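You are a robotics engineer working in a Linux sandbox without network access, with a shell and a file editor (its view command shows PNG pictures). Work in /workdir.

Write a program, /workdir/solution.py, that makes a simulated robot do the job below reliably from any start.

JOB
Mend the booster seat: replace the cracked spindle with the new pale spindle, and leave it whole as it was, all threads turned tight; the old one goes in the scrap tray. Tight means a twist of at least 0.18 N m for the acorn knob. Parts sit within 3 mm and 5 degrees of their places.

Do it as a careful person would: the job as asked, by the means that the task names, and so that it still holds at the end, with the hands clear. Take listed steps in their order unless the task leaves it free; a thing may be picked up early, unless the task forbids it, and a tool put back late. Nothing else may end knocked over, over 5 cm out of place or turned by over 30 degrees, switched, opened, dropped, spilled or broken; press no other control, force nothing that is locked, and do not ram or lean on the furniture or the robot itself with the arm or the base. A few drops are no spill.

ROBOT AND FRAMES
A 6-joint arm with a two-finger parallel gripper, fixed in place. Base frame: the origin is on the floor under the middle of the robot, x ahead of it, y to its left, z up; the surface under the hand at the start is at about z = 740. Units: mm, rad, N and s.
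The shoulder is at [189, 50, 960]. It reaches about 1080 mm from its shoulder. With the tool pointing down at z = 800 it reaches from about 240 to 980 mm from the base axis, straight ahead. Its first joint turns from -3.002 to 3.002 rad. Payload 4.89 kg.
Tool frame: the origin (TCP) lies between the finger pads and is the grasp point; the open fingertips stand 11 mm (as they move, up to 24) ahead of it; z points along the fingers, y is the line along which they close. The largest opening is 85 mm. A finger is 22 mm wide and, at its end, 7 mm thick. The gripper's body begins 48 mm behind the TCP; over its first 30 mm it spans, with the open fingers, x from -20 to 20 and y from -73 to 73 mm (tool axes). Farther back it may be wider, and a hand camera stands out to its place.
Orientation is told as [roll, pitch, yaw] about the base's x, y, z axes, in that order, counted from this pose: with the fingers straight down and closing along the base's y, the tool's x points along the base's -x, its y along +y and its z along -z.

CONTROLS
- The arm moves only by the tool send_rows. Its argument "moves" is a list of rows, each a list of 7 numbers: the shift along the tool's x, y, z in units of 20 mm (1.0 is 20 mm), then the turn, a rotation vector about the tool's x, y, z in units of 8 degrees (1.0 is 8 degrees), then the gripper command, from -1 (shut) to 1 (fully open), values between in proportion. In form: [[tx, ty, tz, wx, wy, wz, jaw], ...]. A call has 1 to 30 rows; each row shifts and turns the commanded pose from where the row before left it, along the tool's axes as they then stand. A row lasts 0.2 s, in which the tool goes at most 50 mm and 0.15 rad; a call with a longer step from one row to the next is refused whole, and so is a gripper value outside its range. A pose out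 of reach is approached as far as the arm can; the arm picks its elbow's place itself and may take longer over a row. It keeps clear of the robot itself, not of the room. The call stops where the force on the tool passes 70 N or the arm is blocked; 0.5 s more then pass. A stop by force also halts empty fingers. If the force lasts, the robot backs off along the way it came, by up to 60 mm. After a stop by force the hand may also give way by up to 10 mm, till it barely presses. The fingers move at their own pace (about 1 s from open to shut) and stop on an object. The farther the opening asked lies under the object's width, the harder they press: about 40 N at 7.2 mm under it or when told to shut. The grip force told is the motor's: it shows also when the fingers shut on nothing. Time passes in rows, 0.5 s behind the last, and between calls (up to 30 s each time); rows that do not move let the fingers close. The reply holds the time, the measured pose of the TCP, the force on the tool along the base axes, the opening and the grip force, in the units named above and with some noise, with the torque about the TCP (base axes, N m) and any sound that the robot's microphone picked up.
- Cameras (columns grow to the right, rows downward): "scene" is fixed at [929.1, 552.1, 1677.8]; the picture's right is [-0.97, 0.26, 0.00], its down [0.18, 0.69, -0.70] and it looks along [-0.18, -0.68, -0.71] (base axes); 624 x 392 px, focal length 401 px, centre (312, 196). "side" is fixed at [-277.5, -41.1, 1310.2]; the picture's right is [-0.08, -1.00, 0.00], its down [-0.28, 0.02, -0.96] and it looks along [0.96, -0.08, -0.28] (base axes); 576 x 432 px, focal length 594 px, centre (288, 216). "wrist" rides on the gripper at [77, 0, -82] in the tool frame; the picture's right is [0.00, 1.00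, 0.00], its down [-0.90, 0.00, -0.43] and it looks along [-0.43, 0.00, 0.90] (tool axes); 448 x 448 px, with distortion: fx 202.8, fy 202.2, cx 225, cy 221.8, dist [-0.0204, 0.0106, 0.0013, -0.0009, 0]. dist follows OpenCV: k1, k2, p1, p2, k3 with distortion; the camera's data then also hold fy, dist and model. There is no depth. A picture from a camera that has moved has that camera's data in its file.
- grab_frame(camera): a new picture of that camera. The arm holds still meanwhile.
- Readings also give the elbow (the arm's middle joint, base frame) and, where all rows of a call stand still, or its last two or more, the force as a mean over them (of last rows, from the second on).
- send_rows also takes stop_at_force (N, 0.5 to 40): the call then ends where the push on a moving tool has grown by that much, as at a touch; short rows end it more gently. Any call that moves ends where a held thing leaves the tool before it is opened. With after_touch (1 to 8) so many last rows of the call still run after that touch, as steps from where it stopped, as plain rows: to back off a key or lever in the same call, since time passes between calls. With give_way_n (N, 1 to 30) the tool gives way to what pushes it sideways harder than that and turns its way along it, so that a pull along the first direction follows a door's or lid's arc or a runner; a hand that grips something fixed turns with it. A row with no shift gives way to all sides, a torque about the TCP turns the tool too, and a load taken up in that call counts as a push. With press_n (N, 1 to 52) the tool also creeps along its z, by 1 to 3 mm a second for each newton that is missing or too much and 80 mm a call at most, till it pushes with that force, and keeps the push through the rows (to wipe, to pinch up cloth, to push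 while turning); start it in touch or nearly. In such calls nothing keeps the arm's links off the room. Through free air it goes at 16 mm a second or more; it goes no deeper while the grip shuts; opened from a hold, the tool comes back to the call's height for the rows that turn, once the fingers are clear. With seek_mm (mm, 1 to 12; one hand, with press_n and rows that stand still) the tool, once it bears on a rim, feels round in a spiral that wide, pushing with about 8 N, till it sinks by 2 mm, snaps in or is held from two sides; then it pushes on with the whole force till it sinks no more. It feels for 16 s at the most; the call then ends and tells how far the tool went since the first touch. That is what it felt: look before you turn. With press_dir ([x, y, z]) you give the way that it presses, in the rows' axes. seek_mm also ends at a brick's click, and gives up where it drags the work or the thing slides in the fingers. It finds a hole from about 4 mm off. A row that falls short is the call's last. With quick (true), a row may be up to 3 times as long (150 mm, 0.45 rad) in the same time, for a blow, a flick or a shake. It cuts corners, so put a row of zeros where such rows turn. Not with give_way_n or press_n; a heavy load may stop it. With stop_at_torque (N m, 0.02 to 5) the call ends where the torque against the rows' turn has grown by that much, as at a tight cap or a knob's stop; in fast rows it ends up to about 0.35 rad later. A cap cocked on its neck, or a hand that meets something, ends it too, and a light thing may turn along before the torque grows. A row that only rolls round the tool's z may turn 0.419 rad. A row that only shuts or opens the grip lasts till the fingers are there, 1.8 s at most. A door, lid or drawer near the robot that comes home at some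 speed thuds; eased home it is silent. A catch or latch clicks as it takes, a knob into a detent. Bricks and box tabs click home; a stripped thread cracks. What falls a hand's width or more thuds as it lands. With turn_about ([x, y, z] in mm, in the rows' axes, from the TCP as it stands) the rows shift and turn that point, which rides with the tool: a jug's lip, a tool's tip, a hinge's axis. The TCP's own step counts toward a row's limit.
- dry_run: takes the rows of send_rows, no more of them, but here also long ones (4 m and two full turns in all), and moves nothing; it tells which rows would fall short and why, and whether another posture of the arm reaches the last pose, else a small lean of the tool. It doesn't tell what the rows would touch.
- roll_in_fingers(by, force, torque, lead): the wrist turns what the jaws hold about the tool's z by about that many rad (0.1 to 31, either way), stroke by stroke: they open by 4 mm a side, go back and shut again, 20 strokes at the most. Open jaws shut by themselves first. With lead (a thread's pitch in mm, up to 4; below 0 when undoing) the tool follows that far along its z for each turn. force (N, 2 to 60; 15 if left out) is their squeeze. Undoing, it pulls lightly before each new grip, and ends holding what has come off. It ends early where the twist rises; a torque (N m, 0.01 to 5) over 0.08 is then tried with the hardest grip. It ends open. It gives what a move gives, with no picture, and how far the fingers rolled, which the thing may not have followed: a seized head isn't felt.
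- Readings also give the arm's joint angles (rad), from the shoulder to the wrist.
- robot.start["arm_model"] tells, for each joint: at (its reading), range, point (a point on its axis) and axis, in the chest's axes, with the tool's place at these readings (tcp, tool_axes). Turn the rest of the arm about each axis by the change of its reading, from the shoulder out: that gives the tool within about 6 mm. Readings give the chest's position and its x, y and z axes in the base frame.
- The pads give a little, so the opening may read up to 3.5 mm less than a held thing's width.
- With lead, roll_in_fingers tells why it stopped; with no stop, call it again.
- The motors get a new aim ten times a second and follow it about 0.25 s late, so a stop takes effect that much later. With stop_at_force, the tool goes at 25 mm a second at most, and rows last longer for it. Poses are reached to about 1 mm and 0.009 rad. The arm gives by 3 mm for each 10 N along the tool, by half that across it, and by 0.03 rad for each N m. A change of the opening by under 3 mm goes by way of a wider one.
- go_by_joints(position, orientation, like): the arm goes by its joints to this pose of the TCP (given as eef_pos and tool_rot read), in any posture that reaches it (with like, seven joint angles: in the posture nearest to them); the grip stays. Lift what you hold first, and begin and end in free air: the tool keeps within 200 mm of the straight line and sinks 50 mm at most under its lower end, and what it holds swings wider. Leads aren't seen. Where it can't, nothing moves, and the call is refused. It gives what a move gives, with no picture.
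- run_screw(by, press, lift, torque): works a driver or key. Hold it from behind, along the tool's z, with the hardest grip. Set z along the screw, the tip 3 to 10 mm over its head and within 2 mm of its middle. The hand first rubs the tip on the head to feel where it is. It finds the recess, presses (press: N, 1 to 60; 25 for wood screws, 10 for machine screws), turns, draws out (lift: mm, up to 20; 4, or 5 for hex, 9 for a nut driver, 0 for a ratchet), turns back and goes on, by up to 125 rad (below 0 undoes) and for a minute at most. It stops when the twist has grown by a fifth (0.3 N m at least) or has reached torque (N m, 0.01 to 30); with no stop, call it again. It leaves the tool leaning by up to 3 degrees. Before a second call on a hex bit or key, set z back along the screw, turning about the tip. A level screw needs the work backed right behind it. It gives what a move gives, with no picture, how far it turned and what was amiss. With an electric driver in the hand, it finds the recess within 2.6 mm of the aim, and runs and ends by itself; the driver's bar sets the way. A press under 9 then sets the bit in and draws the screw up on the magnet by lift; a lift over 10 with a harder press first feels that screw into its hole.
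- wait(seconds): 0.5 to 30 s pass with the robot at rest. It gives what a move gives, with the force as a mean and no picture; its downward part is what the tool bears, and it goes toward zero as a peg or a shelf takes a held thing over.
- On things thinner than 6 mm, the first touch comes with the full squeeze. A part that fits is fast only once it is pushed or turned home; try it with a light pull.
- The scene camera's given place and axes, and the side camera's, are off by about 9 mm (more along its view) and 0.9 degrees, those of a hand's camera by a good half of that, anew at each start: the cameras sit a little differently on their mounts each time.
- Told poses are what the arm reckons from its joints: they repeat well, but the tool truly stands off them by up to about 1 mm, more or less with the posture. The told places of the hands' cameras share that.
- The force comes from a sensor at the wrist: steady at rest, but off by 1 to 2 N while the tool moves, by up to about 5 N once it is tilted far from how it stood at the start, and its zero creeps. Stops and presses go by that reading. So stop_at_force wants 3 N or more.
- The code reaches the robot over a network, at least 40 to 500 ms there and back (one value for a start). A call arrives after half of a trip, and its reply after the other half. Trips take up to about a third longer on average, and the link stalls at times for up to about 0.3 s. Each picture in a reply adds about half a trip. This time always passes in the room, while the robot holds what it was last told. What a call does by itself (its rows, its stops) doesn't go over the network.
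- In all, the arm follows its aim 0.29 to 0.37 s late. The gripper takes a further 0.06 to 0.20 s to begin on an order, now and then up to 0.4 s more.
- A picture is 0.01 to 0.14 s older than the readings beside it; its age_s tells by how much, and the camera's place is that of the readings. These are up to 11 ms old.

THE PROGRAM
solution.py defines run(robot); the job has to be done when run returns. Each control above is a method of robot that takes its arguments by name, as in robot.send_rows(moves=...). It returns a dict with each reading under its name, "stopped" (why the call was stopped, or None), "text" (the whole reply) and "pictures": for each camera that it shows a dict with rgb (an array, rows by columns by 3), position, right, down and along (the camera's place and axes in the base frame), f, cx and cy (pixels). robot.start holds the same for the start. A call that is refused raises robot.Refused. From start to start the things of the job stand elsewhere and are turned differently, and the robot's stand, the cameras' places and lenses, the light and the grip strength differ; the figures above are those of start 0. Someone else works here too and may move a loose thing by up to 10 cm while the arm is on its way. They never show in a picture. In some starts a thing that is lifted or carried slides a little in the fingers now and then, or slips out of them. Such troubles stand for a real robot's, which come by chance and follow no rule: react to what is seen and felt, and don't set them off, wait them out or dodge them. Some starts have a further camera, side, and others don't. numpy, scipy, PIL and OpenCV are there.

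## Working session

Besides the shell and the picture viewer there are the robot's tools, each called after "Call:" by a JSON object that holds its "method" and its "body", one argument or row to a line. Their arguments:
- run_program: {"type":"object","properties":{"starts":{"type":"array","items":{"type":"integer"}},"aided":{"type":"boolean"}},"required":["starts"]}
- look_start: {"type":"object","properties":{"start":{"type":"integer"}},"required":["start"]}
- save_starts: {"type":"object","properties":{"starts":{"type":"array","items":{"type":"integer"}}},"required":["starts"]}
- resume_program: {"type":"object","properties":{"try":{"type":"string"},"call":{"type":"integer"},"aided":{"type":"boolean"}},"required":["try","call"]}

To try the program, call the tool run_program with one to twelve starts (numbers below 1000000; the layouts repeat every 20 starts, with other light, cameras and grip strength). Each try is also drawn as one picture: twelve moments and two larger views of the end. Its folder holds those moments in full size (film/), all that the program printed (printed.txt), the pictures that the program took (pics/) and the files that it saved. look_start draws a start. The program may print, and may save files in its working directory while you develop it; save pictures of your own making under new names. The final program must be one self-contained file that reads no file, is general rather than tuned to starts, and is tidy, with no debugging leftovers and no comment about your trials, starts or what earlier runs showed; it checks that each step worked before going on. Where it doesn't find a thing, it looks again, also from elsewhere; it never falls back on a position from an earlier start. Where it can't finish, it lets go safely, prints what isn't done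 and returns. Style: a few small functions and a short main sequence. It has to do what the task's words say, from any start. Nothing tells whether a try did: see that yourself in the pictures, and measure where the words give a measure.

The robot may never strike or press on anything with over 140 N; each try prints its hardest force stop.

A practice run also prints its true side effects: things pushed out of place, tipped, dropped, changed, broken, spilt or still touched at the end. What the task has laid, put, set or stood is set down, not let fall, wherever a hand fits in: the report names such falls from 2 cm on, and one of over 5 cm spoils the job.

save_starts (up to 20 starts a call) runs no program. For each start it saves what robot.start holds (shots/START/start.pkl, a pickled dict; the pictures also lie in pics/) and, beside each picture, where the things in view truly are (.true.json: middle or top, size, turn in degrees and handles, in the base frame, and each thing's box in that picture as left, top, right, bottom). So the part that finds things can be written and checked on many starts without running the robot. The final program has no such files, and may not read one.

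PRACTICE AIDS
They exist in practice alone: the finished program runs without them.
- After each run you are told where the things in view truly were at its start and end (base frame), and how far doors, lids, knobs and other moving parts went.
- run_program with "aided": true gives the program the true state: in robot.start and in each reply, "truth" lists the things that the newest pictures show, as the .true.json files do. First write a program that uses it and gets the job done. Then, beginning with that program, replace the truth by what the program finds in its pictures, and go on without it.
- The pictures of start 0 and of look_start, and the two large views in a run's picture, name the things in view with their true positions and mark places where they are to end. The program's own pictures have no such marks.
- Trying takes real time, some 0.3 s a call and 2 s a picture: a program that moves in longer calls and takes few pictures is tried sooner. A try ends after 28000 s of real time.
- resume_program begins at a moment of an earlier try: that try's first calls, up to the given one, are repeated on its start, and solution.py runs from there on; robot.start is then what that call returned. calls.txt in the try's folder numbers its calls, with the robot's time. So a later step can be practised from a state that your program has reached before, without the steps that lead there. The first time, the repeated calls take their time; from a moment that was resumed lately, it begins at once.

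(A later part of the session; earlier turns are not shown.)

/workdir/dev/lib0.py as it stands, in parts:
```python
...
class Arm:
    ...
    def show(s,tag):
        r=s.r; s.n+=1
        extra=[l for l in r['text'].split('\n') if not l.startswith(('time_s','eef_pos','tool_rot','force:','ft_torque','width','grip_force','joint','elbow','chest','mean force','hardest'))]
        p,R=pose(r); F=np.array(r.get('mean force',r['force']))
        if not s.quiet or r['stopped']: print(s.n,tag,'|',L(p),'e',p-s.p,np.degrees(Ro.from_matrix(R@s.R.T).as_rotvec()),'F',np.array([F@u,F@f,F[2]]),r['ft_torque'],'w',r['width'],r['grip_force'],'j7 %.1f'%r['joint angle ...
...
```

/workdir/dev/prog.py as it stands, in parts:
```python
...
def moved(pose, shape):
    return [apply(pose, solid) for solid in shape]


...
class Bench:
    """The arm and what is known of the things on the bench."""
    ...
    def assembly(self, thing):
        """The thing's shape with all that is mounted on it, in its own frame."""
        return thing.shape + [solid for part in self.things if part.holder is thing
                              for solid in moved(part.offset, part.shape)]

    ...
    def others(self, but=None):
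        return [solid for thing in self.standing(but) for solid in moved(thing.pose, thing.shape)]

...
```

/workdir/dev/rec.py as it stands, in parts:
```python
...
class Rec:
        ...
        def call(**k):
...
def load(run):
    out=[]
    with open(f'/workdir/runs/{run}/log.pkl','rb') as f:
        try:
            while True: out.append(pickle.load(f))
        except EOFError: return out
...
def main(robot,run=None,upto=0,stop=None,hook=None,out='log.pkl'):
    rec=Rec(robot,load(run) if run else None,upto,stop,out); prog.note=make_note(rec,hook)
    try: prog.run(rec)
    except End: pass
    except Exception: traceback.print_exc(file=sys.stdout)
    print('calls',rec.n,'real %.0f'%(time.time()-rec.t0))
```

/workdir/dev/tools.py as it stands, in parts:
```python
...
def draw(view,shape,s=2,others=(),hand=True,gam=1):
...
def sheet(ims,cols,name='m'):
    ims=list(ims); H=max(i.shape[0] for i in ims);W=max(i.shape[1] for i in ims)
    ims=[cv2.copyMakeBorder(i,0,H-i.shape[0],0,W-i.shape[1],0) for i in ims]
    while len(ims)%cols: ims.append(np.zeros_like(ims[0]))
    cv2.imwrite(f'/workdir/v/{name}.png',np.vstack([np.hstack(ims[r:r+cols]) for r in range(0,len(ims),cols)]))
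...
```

```bash
cd /workdir/dev; cat > show.py <<'EOF'
# show.py run cols scale call... : replay offline and draw the fits noted at these calls
import sys,rec,tools,prog,io,contextlib
from tools import *
run,cols,sc=sys.argv[1],int(sys.argv[2]),float(sys.argv[3]); calls=[int(a) for a in sys.argv[4:]]; ims=[]
B=[]; init=prog.Bench.__init__
def keep(s,r): init(s,r); B.append(s)
prog.Bench.__init__=keep
def hook(r,tag,thing,share,pose,views):
    if r.n in calls:
        for v in views:
            shape=B[0].assembly(thing) if thing.name=='seat' else thing.shape
            im=draw(v,moved(pose,shape),sc,B[0].others(thing),gam=.8); cv2.putText(im,f'{r.n} {tag} {thing.name} {share:.2f}',(4,16),0,.55,(255,255,0),2); ims.append(im)
L=rec.load(run)
buf=io.StringIO()
with contextlib.redirect_stdout(buf if calls else sys.stdout): rec.main(None,run,len(L)-1,max(calls) if calls else None,hook,None)
if calls:
    print('\n'.join(l for l in buf.getvalue().split('\n') if l.split(' ')[0] in map(str,calls) or 'MISM' in l or 'Error' in l)); sheet(ims,cols)
EOF
head -12 ../runs/019_start1/printed.txt; time python3 show.py 019_start1 4 1.25 66 152 173 185 206 142
```

```text
4 4s first seat 0.96 err [ 3.3 -0.5  0.5] tilt 0 dyaw -0.1
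12 19s survey seat 0.91 err [-0.5 -0.5  0.5] tilt 0 dyaw 0.0
16 27s find 0.63 tray 0.84 err [-2.4 -1.6  0. ] tilt None dyaw 0.2
16 27s find 0.67 new spindle 0.83 err [-0.5 -2.2  0.5] tilt 0
19 33s seat seat 0.86 err [-0.6 -0.1  0.5] tilt 0 dyaw 0.1
66 133s hold right knob 0.90 err [-0.4 -1.3  1.7] tilt 1 [ 1.3 -1.3  2.2]
70 138s lowered right knob 0.10 
76 148s seat seat 0.87 err [-0.3 -0.1  0.5] tilt 0 dyaw 0.0
122 249s hold left knob 1.00 err [-0.5 -2.   1.3] tilt 0 [ 1.5 -0.6  1.7]
126 254s lowered left knob 0.80 
132 264s seat seat 0.86 err [-0.4 -0.3  0.5] tilt 0 dyaw 0.3
142 282s hold rail 0.93 err [-0.7 -0.3 -0.1] tilt 1 dyaw 0.2 [-0.4  0.5 -0.4]
66 133s hold right knob 0.90 err [-0.35 -1.31  1.67] tilt 1 [ 1.34 -1.26  2.23]
142 282s hold rail 0.93 err [-0.73 -0.32 -0.08] tilt 1 dyaw 0.2 [-0.41  0.47 -0.42]
152 297s find 0.73 tray 0.64 err [-2.1   3.06  0.  ] tilt None dyaw -0.1
173 338s find 0.68 new spindle 0.89 err [-0.11 -1.78  0.5 ] tilt 0
185 358s hold new spindle 0.62 err [-0.15 -1.08 -0.45] tilt 1 [-0.88  0.79 -0.87]
185 358s seat seat 0.83 err [-0.57 -0.37  0.49] tilt 0 dyaw 0.4
206 388s find 0.76 rail 0.63 err [-24.7   22.96   0.  ] tilt 0 dyaw 0.5
real	0m4.953s
user	0m4.810s
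sys	0m0.349s
```

View /workdir/v/m.png

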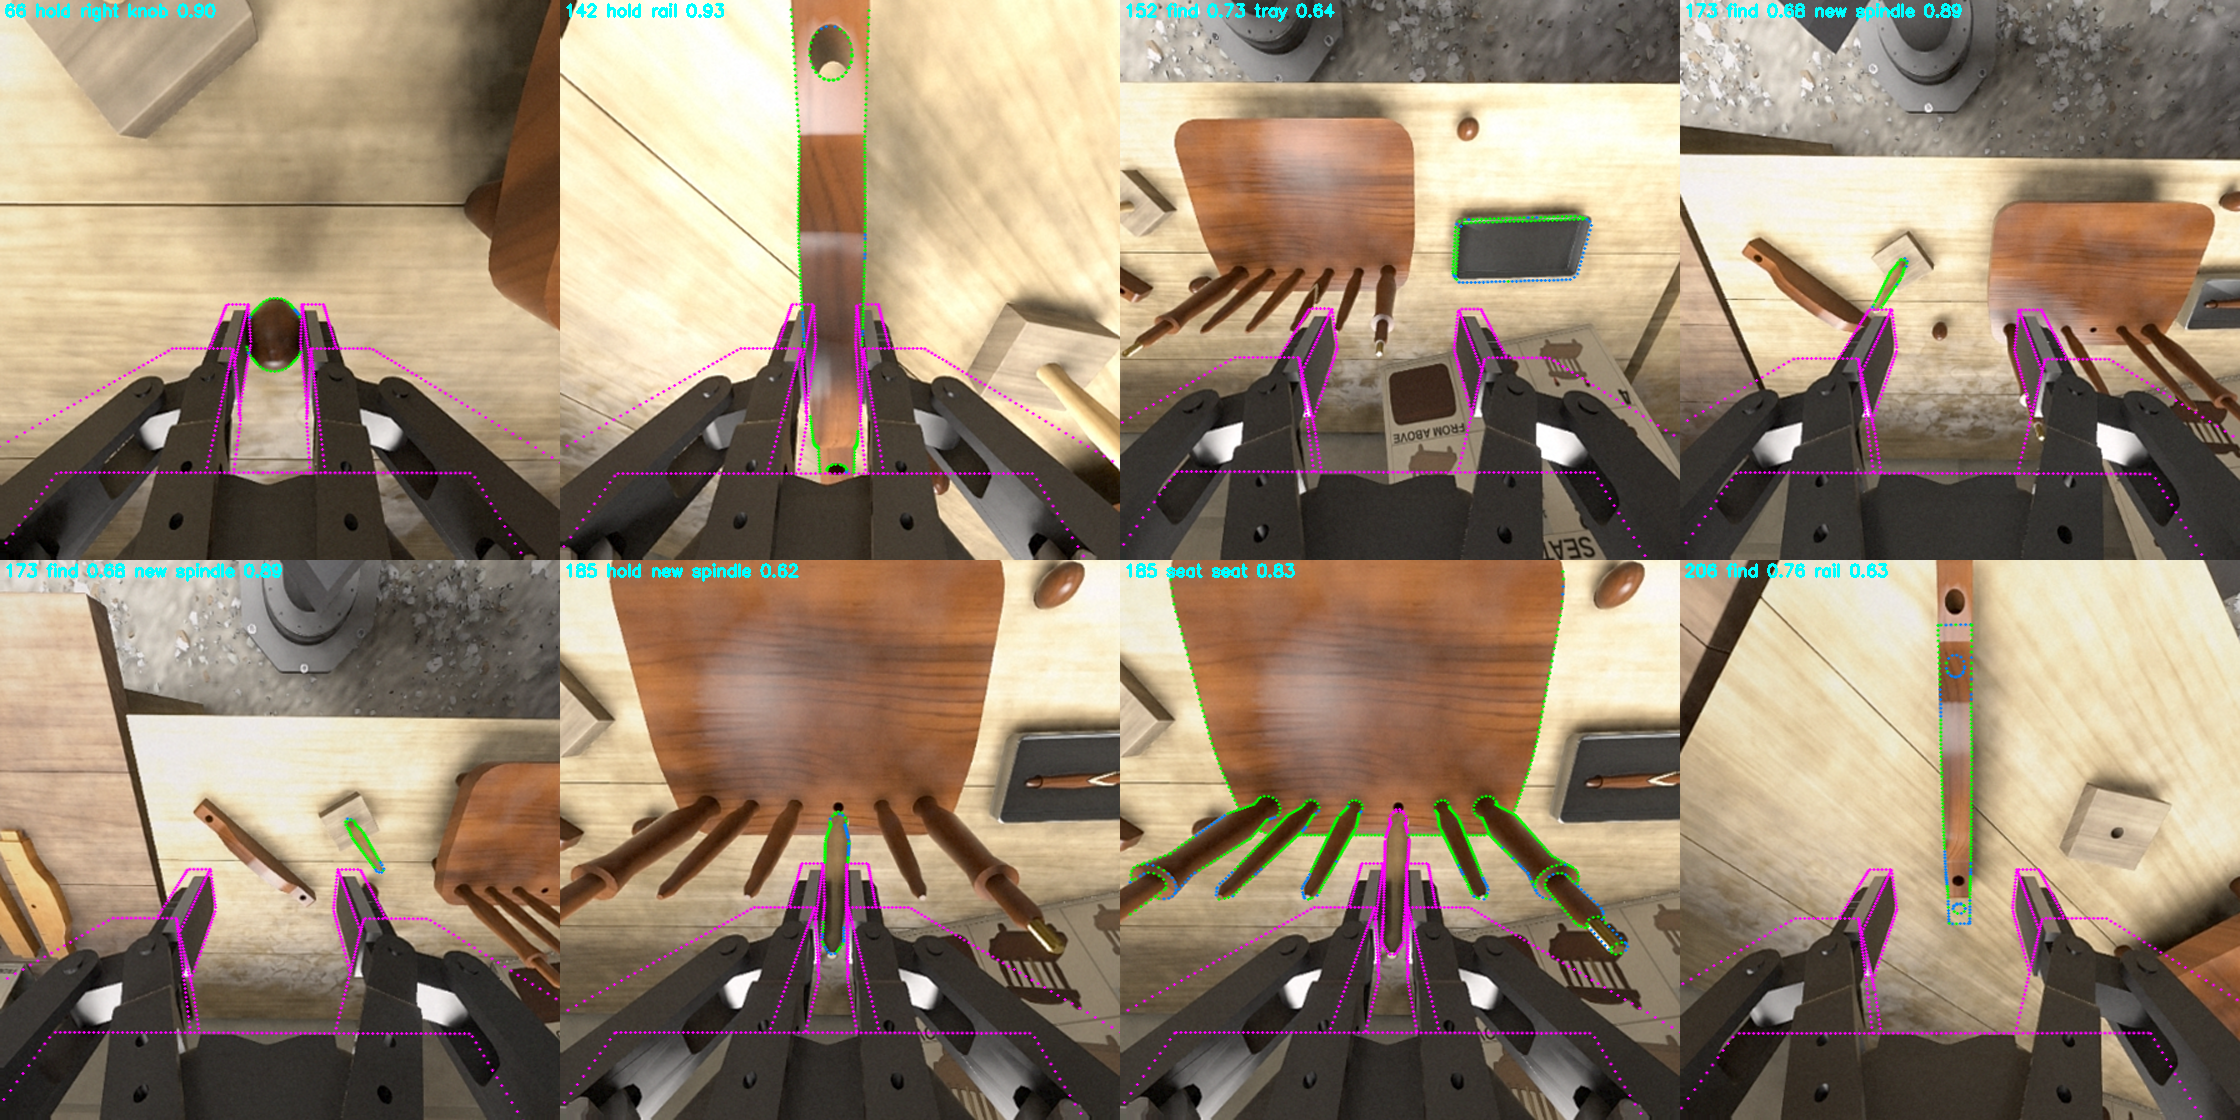

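```bash
cd /workdir/dev; python3 - <<'EOF'
import cv2,glob,numpy as np,rec
from tools import sheet
def crop(f,x,y,w,s):
    im=cv2.imread(f) if isinstance(f,str) else f[:,:,::-1]
    im=(255*(im/255)**.7).astype(np.uint8)
    return cv2.resize(im[y:y+w,x:x+w],None,fx=s,fy=s,interpolation=cv2.INTER_CUBIC)
L=rec.load('019_start1')
g=lambda n:L[n][2]['pictures']['wrist']['rgb']
sheet([crop(g(185),290,200,158,4),crop(g(185),150,175,158,4),crop(g(155),145,120,158,4),crop('../runs/010_start0/pics/208_wrist.png',130,70,250,2.53),crop(g(152),240,130,158,4),crop(g(155),290,170,158,4)],3)
EOF
```

```text
(no output)
```

View /workdir/v/m.png

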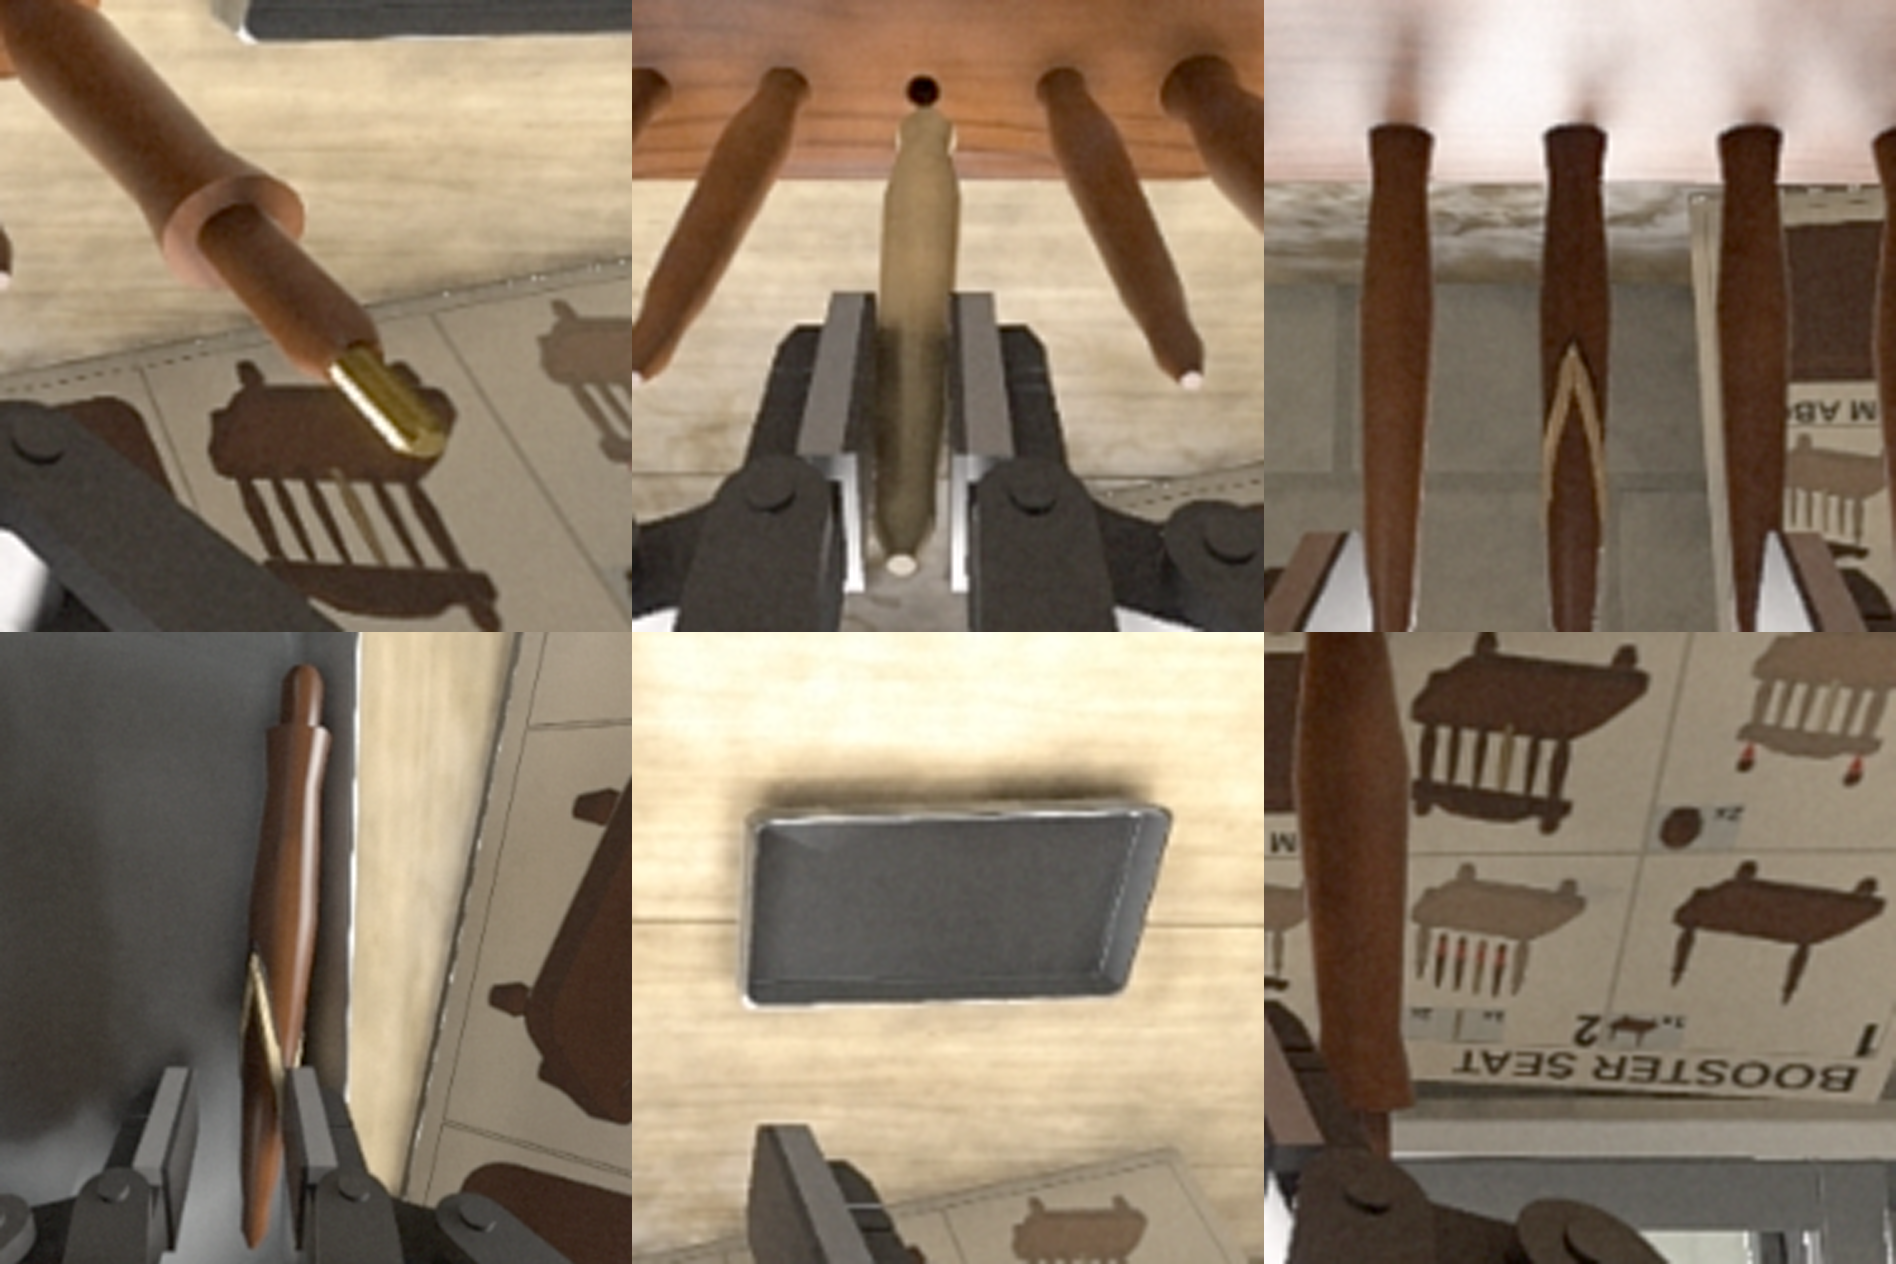

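```bash
cd /workdir; ls; ls runs | tail -25; sed -n 1,400p dev/prog.py
```

```text
dev
pics
runs
shots
solution.py
start0
v
004_start0
005_start0
006_start0
007_start0
008_start0
009_start0
010_start0
011_start0
012_start0
012_start1
012_start2
012_start3
012_start4
012_start5
012_start6
012_start7
012_start8
012_start9
013_start0
014_start0
015_start0
016_start0
017_start0
018_start0
019_start1
"""Mend the booster seat: swap its cracked spindle for the new pale one.

Lengths are in mm and angles in degrees. Poses are 4 x 4 matrices. A part's frame has its origin under the part's
middle and z up; the seat's has it on the bench under the rail, with x along the rail and y towards the back.
"""
import cv2
import numpy as np
from numpy.linalg import inv, norm
from scipy.ndimage import gaussian_filter1d, map_coordinates
from scipy.spatial import cKDTree
from scipy.spatial.transform import Rotation
from scipy.special import expit

BENCH = 740.0
SEAT_TOP = 74.0
SOCKET_FLOOR = 60.0
RAIL_BOTTOM = 199.0
KNOB_BOTTOM = 229.0
STUD_LENGTH = 12.0
THREAD_LENGTH = 6.5
POSTS = (105.0, -105.0)
SOCKETS = (-63.0, -21.0, 21.0, 63.0)
SPINDLE_LENGTH = 151.0
STAND_FLOOR = 10.0
TRAY_FLOOR = 4.0

STROKE = 310.0
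STROKE_LEAD = STROKE / 360
TIGHT = 0.3
TRIES = 5


class Setback(Exception):
    """A step did not work out and may be tried again."""


def require(condition, complaint):
    if not condition:
        raise Setback(complaint)


# ---------------------------------------------------------------- poses

def shift(x=0.0, y=0.0, z=0.0):
    pose = np.eye(4)
    pose[:3, 3] = x, y, z
    return pose


def turn(x=0.0, y=0.0, z=0.0):
    pose = np.eye(4)
    pose[:3, :3] = Rotation.from_rotvec([x, y, z], degrees=True).as_matrix()
    return pose


def nudge(six):
    return shift(*six[:3]) @ turn(*six[3:])


def as_six(pose):
    return np.r_[pose[:3, 3], Rotation.from_matrix(pose[:3, :3]).as_rotvec(degrees=True)]


def apply(pose, points):
    return np.asarray(points, float) @ pose[:3, :3].T + pose[:3, 3]


def hand(x=0.0, y=0.0, z=0.0, yaw=0.0, pitch=0.0):
    """A tool pose pointing down, the camera on the -y side at yaw 0; pitch lowers the camera's side."""
    return shift(x, y, z) @ turn(z=90 + yaw) @ turn(y=180 - pitch)


def bearing(vector):
    return np.degrees(np.arctan2(vector[1], vector[0]))


def nearest_turn(angle, to):
    return to + (angle - to + 180) % 360 - 180


# ---------------------------------------------------------------- shapes
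# A solid is a stack of rings (rings x points x 3) and a shape is a list of solids.

def capped(rings):
    rings = np.asarray(rings, float)
    first, last = (np.broadcast_to(ring.mean(0), ring.shape)[None] for ring in rings[[0, -1]])
    return [np.concatenate([first, rings, last])]


def lathe(profile, sides=20):
    """A turned shape, from its (height, radius) profile."""
    angle = np.arange(sides) * 2 * np.pi / sides
    return capped([np.c_[r * np.cos(angle), r * np.sin(angle), np.full(sides, z)] for z, r in profile])


def prism(plan, low, high):
    return capped([np.c_[plan, np.full(len(plan), z)] for z in (low, high)])


def mirrored(half):
    return half + [(-x, y) for x, y in reversed(half)]


def slab(length, width, low, high):
    return prism(mirrored([(length / 2, -width / 2), (length / 2, width / 2)]), low, high)


def moved(pose, shape):
    return [apply(pose, solid) for solid in shape]


def on_posts(shape):
    return [solid for x in POSTS for solid in moved(shift(x), shape)]


SEAT_PLAN = [(100, -187.8), (113.3, -186.3), (125.7, -179.9), (135.3, -168.1), (138.8, -150.5), (140.4, -90),
             (141.3, -60), (139.7, -35), (136, -10), (132.6, 9.5), (125.3, 22.1), (109.3, 29.6)]
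POST_PROFILE = [(74, 11.3), (89, 8.4), (124, 12.3), (182, 8.1), (199, 11), (199, 6), (224, 6), (227.5, 4), (227.5, 3),
                (241, 3)]
SPINDLE_PROFILE = [(0, 3.5), (2, 5), (14, 5), (14, 7.2), (26, 5.9), (56, 8.4), (139, 4.2), (146, 4.2), (151, 1.5)]
KNOB_PROFILE = [(0, 9.5), (3, 10.4), (10.7, 13.2), (19.5, 13.8), (25.5, 12), (31.6, 8.1), (35, 2)]
RAIL_FACE = [(129.5, 0), (129.7, 22), (128, 27.2), (122, 30), (82.4, 30), (58.3, 43), (49.7, 46), (19.3, 49.6)]
TRAY_PLAN = [(92, -50), (100, -42), (100, 42), (92, 50)]

SEAT = prism(mirrored(SEAT_PLAN), 50, SEAT_TOP) + on_posts(lathe(POST_PROFILE))
SPINDLE = lathe(SPINDLE_PROFILE)
KNOB = lathe(KNOB_PROFILE)
RAIL = moved(turn(x=90), prism(mirrored(RAIL_FACE), -11, 11)) + on_posts(lathe([(29.9, 6.4), (30.1, 6.4)]))
STAND = lathe([(-STAND_FLOOR, 48), (14, 48)], 12)
TRAY = prism(mirrored(TRAY_PLAN), 0, 24)


def hand_shape(width):
    """A slightly generous hull of the gripper as its camera sees it, in the tool frame."""
    y, tip = width / 2, np.interp(width, [0, 30, 60, 85], [24, 23, 18.5, 11])
    pad = [(y - 0.5, tip + 1), (y - 0.5, tip - 40), (y + 10, tip - 40), (y + 10, tip + 1)]
    links = [(y - 0.5, tip - 38), (12, -58), (12, -75), (75, -75), (y * 0.4 + 60, -55), (y + 20, tip - 38)]
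    finger = moved(turn(z=90) @ turn(x=90), prism(pad, -12, 12) + prism(links, -18, 18))
    return finger + moved(turn(z=180), finger) + slab(42, 80, -75, -54)


def faces(solid):
    """The four corners and the outward area vector of each face."""
    following = np.roll(solid, -1, 1)
    a, b, c, d = solid[:-1], following[:-1], following[1:], solid[1:]
    area = np.cross(c - a, d - b) / 2
    area[[0, -1]] = area[[0, -1]].mean(1, keepdims=True)
    return a, b, c, d, area


def surface(shape, count):
    """Points spread evenly over a shape, with their outward normals."""
    a, b, c, d, area = (np.concatenate([part.reshape(-1, 3) for part in parts]) for parts in zip(*map(faces, shape)))
    total = np.cumsum(norm(area, axis=1))
    k = np.searchsorted(total, (np.arange(count) + 0.5) / count * total[-1])
    u, v = (np.arange(count) * [[0.7549], [0.5698]] % 1)[..., None]
    points = (a[k] * (1 - u) + b[k] * u) * (1 - v) + (d[k] * (1 - u) + c[k] * u) * v
    return points, area[k] / norm(area[k], axis=1, keepdims=True)


def hidden(points, eye, shape):
    """Which points lie behind the shape, seen from the eye."""
    covered = np.zeros(len(points), bool)
    for solid in shape:
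        a, b, c, d = (corner.reshape(-1, 3) - eye for corner in faces(solid)[:4])
        triangles = np.concatenate([np.stack([a, b, c], 2), np.stack([a, c, d], 2)])
        weights = inv(triangles[np.linalg.det(triangles) < -1e-3]) @ (points - eye).T
        covered |= ((weights.min(1) > 0) & (weights.sum(1) > 1)).any(0)
    return covered


def outline(shape, eye, spacing):
    """Points and tangents along the silhouettes and sharp edges that face the eye, spacing radians apart."""
    starts, ends = [], []
    for solid in shape:
        a, b, _, d, area = faces(solid)
        normal = area / (norm(area, axis=2, keepdims=True) + 1e-9)
        front = (normal * (eye - a)).sum(2) > 0
        lengthwise = front != np.roll(front, 1, 1)
        sharp = (normal[1:] * normal[:-1]).sum(2) < 0.3
        around = (front[1:] != front[:-1]) | (front[1:] & sharp)
        starts += [a[lengthwise], a[1:][around]]
        ends += [d[lengthwise], b[1:][around]]
    start = np.concatenate(starts)
    edge = np.concatenate(ends) - start
    length = norm(edge, axis=1)
    angle = length / norm(start + edge / 2 - eye, axis=1)
    total = np.cumsum(angle)
    marks = np.arange(spacing / 2, total[-1], spacing)
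    k = np.searchsorted(total, marks)
    return start[k] + edge[k] * (1 - (total[k] - marks) / angle[k])[:, None], edge[k] / length[k, None]


# ---------------------------------------------------------------- pictures

class View:
    """An undistorted picture. mount corrects the camera's told pose; blind is what the hand puts in its way."""

    def __init__(self, picture, mount=None, blind=()):
        self.focal = np.array([picture["f"], picture.get("fy", picture["f"])])
        self.centre = np.array([picture["cx"], picture["cy"]])
        self.size = np.array(picture["rgb"].shape[1::-1])
        lens = np.array([[self.focal[0], 0, self.centre[0]], [0, self.focal[1], self.centre[1]], [0, 0, 1]])
        maps = cv2.initUndistortRectifyMap(lens, np.array(picture.get("dist", [0] * 5), float), None, lens,
                                           tuple(self.size), cv2.CV_32FC1)
        self.rgb = cv2.remap(np.float32(picture["rgb"]), *maps, cv2.INTER_CUBIC,
                             borderMode=cv2.BORDER_REPLICATE).clip(0, 255)
        self.told = shift(*picture["position"])
        self.told[:3, :3] = Rotation.from_matrix(np.c_[picture["right"], picture["down"], picture["along"]]).as_matrix()
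        self.mount = np.zeros(6) if mount is None else mount
        self.blind = list(blind)

    @property
    def pose(self):
        return self.told @ nudge(self.mount)

    def project(self, points, pose=None):
        local = apply(inv(self.pose if pose is None else pose), points)
        return local[..., :2] / np.maximum(local[..., 2:], 1) * self.focal + self.centre

    def colours(self, pixels):
        return np.stack([map_coordinates(self.rgb[..., k], [pixels[..., 1], pixels[..., 0]], order=1, mode="nearest")
                         for k in range(3)], -1)

    def evidence(self, colour, known):
        """How well each pixel has the colour, from 0 to 1; NaN where the hand or a known shape is."""
        level = np.log(cv2.GaussianBlur(self.rgb, (0, 0), 0.7) + 3)
        image = colour(level[..., 0] - level[..., 1], level[..., 1] - level[..., 2], self.rgb[..., 1])
        mask = np.zeros(image.shape, np.uint8)
        for solid in self.blind + list(known):
            for quad in self.project(np.stack(faces(solid)[:4], 2)).reshape(-1, 4, 2):
                cv2.fillConvexPoly(mask, np.int32(quad.clip(-1e4, 1e4).round()), 1)
        return np.where(cv2.dilate(mask, np.ones((5, 5))), np.nan, image).astype(np.float32)


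# Colours are told apart by the logarithms of red over green and of green over blue, and by the green level.

def red(warm, yellow, bright):
    return expit((warm - 0.3) / 0.03)


def grey(warm, yellow, bright):
    return expit((0.13 - yellow) / 0.025) * expit((0.12 - warm) / 0.025)


def ochre(warm, yellow, bright):
    return expit((yellow - 0.42) / 0.04) * expit((yellow - warm - 0.1) / 0.04)


def bare_wood(warm, yellow, bright):
    wood = expit((yellow - warm - 0.03) / 0.02) * expit((yellow - 0.13) / 0.02) * expit((0.27 - warm) / 0.02)
    return np.maximum(wood, expit((bright - 225) / 5))


def plan_view(views, images, grid, height):
    """The mean evidence at the points of a level grid; 0.3 where no view shows them."""
    points = np.dstack([grid, np.full(grid.shape[:2], height)])
    seen = np.array([cv2.remap(image, np.float32(view.project(points)), None, cv2.INTER_LINEAR, borderValue=np.nan)
                     for view, image in zip(views, images)])
    return (np.nansum(seen, 0) + 0.03) / (np.isfinite(seen).sum(0) + 0.1)


def level_grid(centre, cells, step):
    offsets = np.arange(-cells, cells + 1) * step
    return np.dstack(np.meshgrid(offsets, offsets, indexing="ij")) + centre[:2]


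def silhouette_probes(shape, eye, margin):
    """Pairs of points just inside and just outside the shape's silhouette."""
    points, normals = surface(shape, 600)
    outside = points + margin * normals
    pairs = np.stack([points - 5 * normals, outside], 1)[~hidden(2 * outside - eye, eye, shape)]
    return pairs[::max(1, len(pairs) // 60)]


def search(shape, colour, views, rests, centre, radius, known=(), step=4.0, eye=(0, 0, 1e4)):
    """The pose in which the shape stands out best by its colour, and by how much (up to 1).

    rests are the ways it may lie, as poses at x = y = 0; each is tried everywhere within radius of centre.
    """
    probes = [np.rint(silhouette_probes(moved(rest, shape), np.array(eye), 3 * step) / [step, step, 6]).astype(int)
              for rest in rests]
    every = np.concatenate(probes).reshape(-1, 3)
    cells, border = int(radius / step), abs(every[:, :2]).max()
    grid, images = level_grid(centre, cells + border, step), [view.evidence(colour, known) for view in views]
    plans = {z: np.float32(plan_view(views, images, grid, 6 * z)) for z in set(every[:, 2])}

    def window(x, y, z):
        return plans[z][border + x:border + x + 2 * cells + 1, border + y:border + y + 2 * cells + 1]

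    best = -1.0, None
    for rest, pairs in zip(rests, probes):
        score = sum(window(*inside) - window(*outside) for inside, outside in pairs) / len(pairs)
        x, y = np.unravel_index(score.argmax(), score.shape)
        if score[x, y] > best[0]:
            best = score[x, y], shift(*grid[border + x, border + y]) @ rest
    return best[1], best[0]


def visible_outline(view, shape, others):
    """The outline points of a shape that the view shows, with their normals in the picture."""
    eye = view.pose[:3, 3]
    points, tangents = outline(shape, eye, 3.0 / view.focal[0])
    pixels = view.project(points)
    keep = ((pixels > 6) & (pixels < view.size - 7)).all(1)
    points, tangents, pixels = points[keep], tangents[keep], pixels[keep]
    ray = (points - eye) / norm(points - eye, axis=1, keepdims=True)
    side = np.cross(tangents, ray)
    side /= norm(side, axis=1, keepdims=True) + 1e-9
    keep = ~hidden(points - 0.7 * ray, eye, shape)
    for margin in (-1.5, 1.5):
        keep &= ~hidden(points + margin * side - 3 * ray, eye, view.blind + list(others))
    along = view.project(points + 0.1 * tangents) - pixels
    normals = along[:, ::-1] * [1, -1] / (norm(along, axis=1, keepdims=True) + 1e-9)
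    return points[keep], normals[keep]


def edge_offsets(view, pixels, normals, reach):
    """The distance along each normal to the likeliest colour edge, and that edge's contrast."""
    steps = np.arange(-reach - 2, reach + 2.1, 0.5)
    line = pixels[:, None] + steps[:, None] * normals[:, None]
    across = normals[:, None, ::-1] * [1, -1]
    colour = sum(view.colours(line + k * across) for k in (-1, 0, 1)) / 3
    slope = gaussian_filter1d(colour, 1.2, axis=1, order=1) * 2
    tint = slope - colour * ((slope * colour).sum(2) / ((colour ** 2).sum(2) + 30))[..., None]
    contrast = np.sqrt((slope ** 2).sum(2) + 8 * (tint ** 2).sum(2))
    peak = (contrast > np.roll(contrast, 1, 1)) & (contrast >= np.roll(contrast, -1, 1)) & (abs(steps) <= reach)
    best = (peak * np.sqrt(contrast) * np.exp(-(steps / reach) ** 2)).argmax(1).clip(1, len(steps) - 2)
    rows = np.arange(len(best))
    before, top, after = (contrast[rows, best + k] for k in (-1, 0, 1))
    fine = (0.25 * (after - before) / np.maximum(2 * top - before - after, 1e-6)).clip(-0.5, 0.5)
    return steps[best] + fine, top * peak[rows, best]


def fit(shape, pose, views, slack, others=(), reaches=(6, 4, 2.5, 2), mount_slack=(0,) * 6):
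    """Fit the shape's outline to the edges in the views; returns the pose and the share of the outline found.

    slack is the expected error of each of the pose's six parameters (0 holds it), and mount_slack that of the hand
    camera's mount, which is then refined in place. reaches are the pixels searched in each round.
    """
    slack = np.r_[slack, mount_slack].astype(float)
    free = np.flatnonzero(slack)
    state = np.r_[np.zeros(6), views[0].mount]

    def pixels(view, points, at):
        return view.project(apply(pose @ nudge(at[:6]), points), view.told @ nudge(at[6:]))

    def along_normals(at):
        return np.concatenate([(pixels(view, points, at) * normals).sum(1) for view, points, normals in seen])

    for reach in reaches:
        now = pose @ nudge(state[:6])
        outlines = [visible_outline(view, moved(now, shape), others) for view in views]
        seen = [(view, apply(inv(now), points), normals) for view, (points, normals) in zip(views, outlines)
                if len(points)]
        if sum(len(points) for _, points, _ in seen) < 12:
            return pose, 0.0
        jacobian = np.stack([along_normals(state + np.eye(12)[k] / 100) - along_normals(state) for k in free], 1) * 100
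        for _ in range(2):
            offset, contrast = np.concatenate(
                [edge_offsets(view, pixels(view, points, state), normals, reach) for view, points, normals in seen], 1)
            step = np.zeros(len(free))
            for _ in range(8):
                miss = offset - jacobian @ step
                weight = contrast ** 2 / (contrast ** 2 + 100) / (1 + (4 * miss / reach) ** 2) / 2
                step = np.linalg.solve(jacobian.T * weight @ jacobian + np.diag(slack[free] ** -2),
                                       jacobian.T * weight @ offset - state[free] / slack[free] ** 2)
            state[free] += step
        views[0].mount[:] = state[6:]
    return pose @ nudge(state[:6]), np.mean((abs(miss) < 0.8) & (contrast > 4))


# ---------------------------------------------------------------- the arm

def lean_and_yaw(pose):
    """Split a tool's orientation into its lean from straight down (a rotation vector) and its yaw."""
    axis = np.cross([0, 0, -1], pose[:3, 2])
    lean = axis / (norm(axis) + 1e-9) * np.degrees(np.arctan2(norm(axis), -pose[2, 2]))
    return lean, bearing(-(turn(*-lean) @ pose)[:2, 0])


def wrist_points(pose):
    """The centres of the wrist's three joints, from the hand back, and of the shoulder."""
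    centre, shoulder = apply(pose, [0, 0, -242]), np.array([60.0, 0, 960])
    out = (centre - shoulder)[:2]
    side = turn(z=bearing(out) - np.degrees(np.arcsin(min(1, 134 / norm(out)))))[:3, 1]
    back = np.cross(pose[:3, 2], side)
    second = centre - 100 * back / norm(back)
    return centre, second, second - 127 * side, shoulder


def in_reach(pose):
    *_, first, shoulder = wrist_points(pose)
    return norm(first - shoulder) < 812


def pulled_in(pose):
    """The pose, brought towards the robot as far as the arm's reach needs."""
    while not in_reach(pose):
        pose = shift(*-5 * pose[:2, 3] / norm(pose[:2, 3])) @ pose
```

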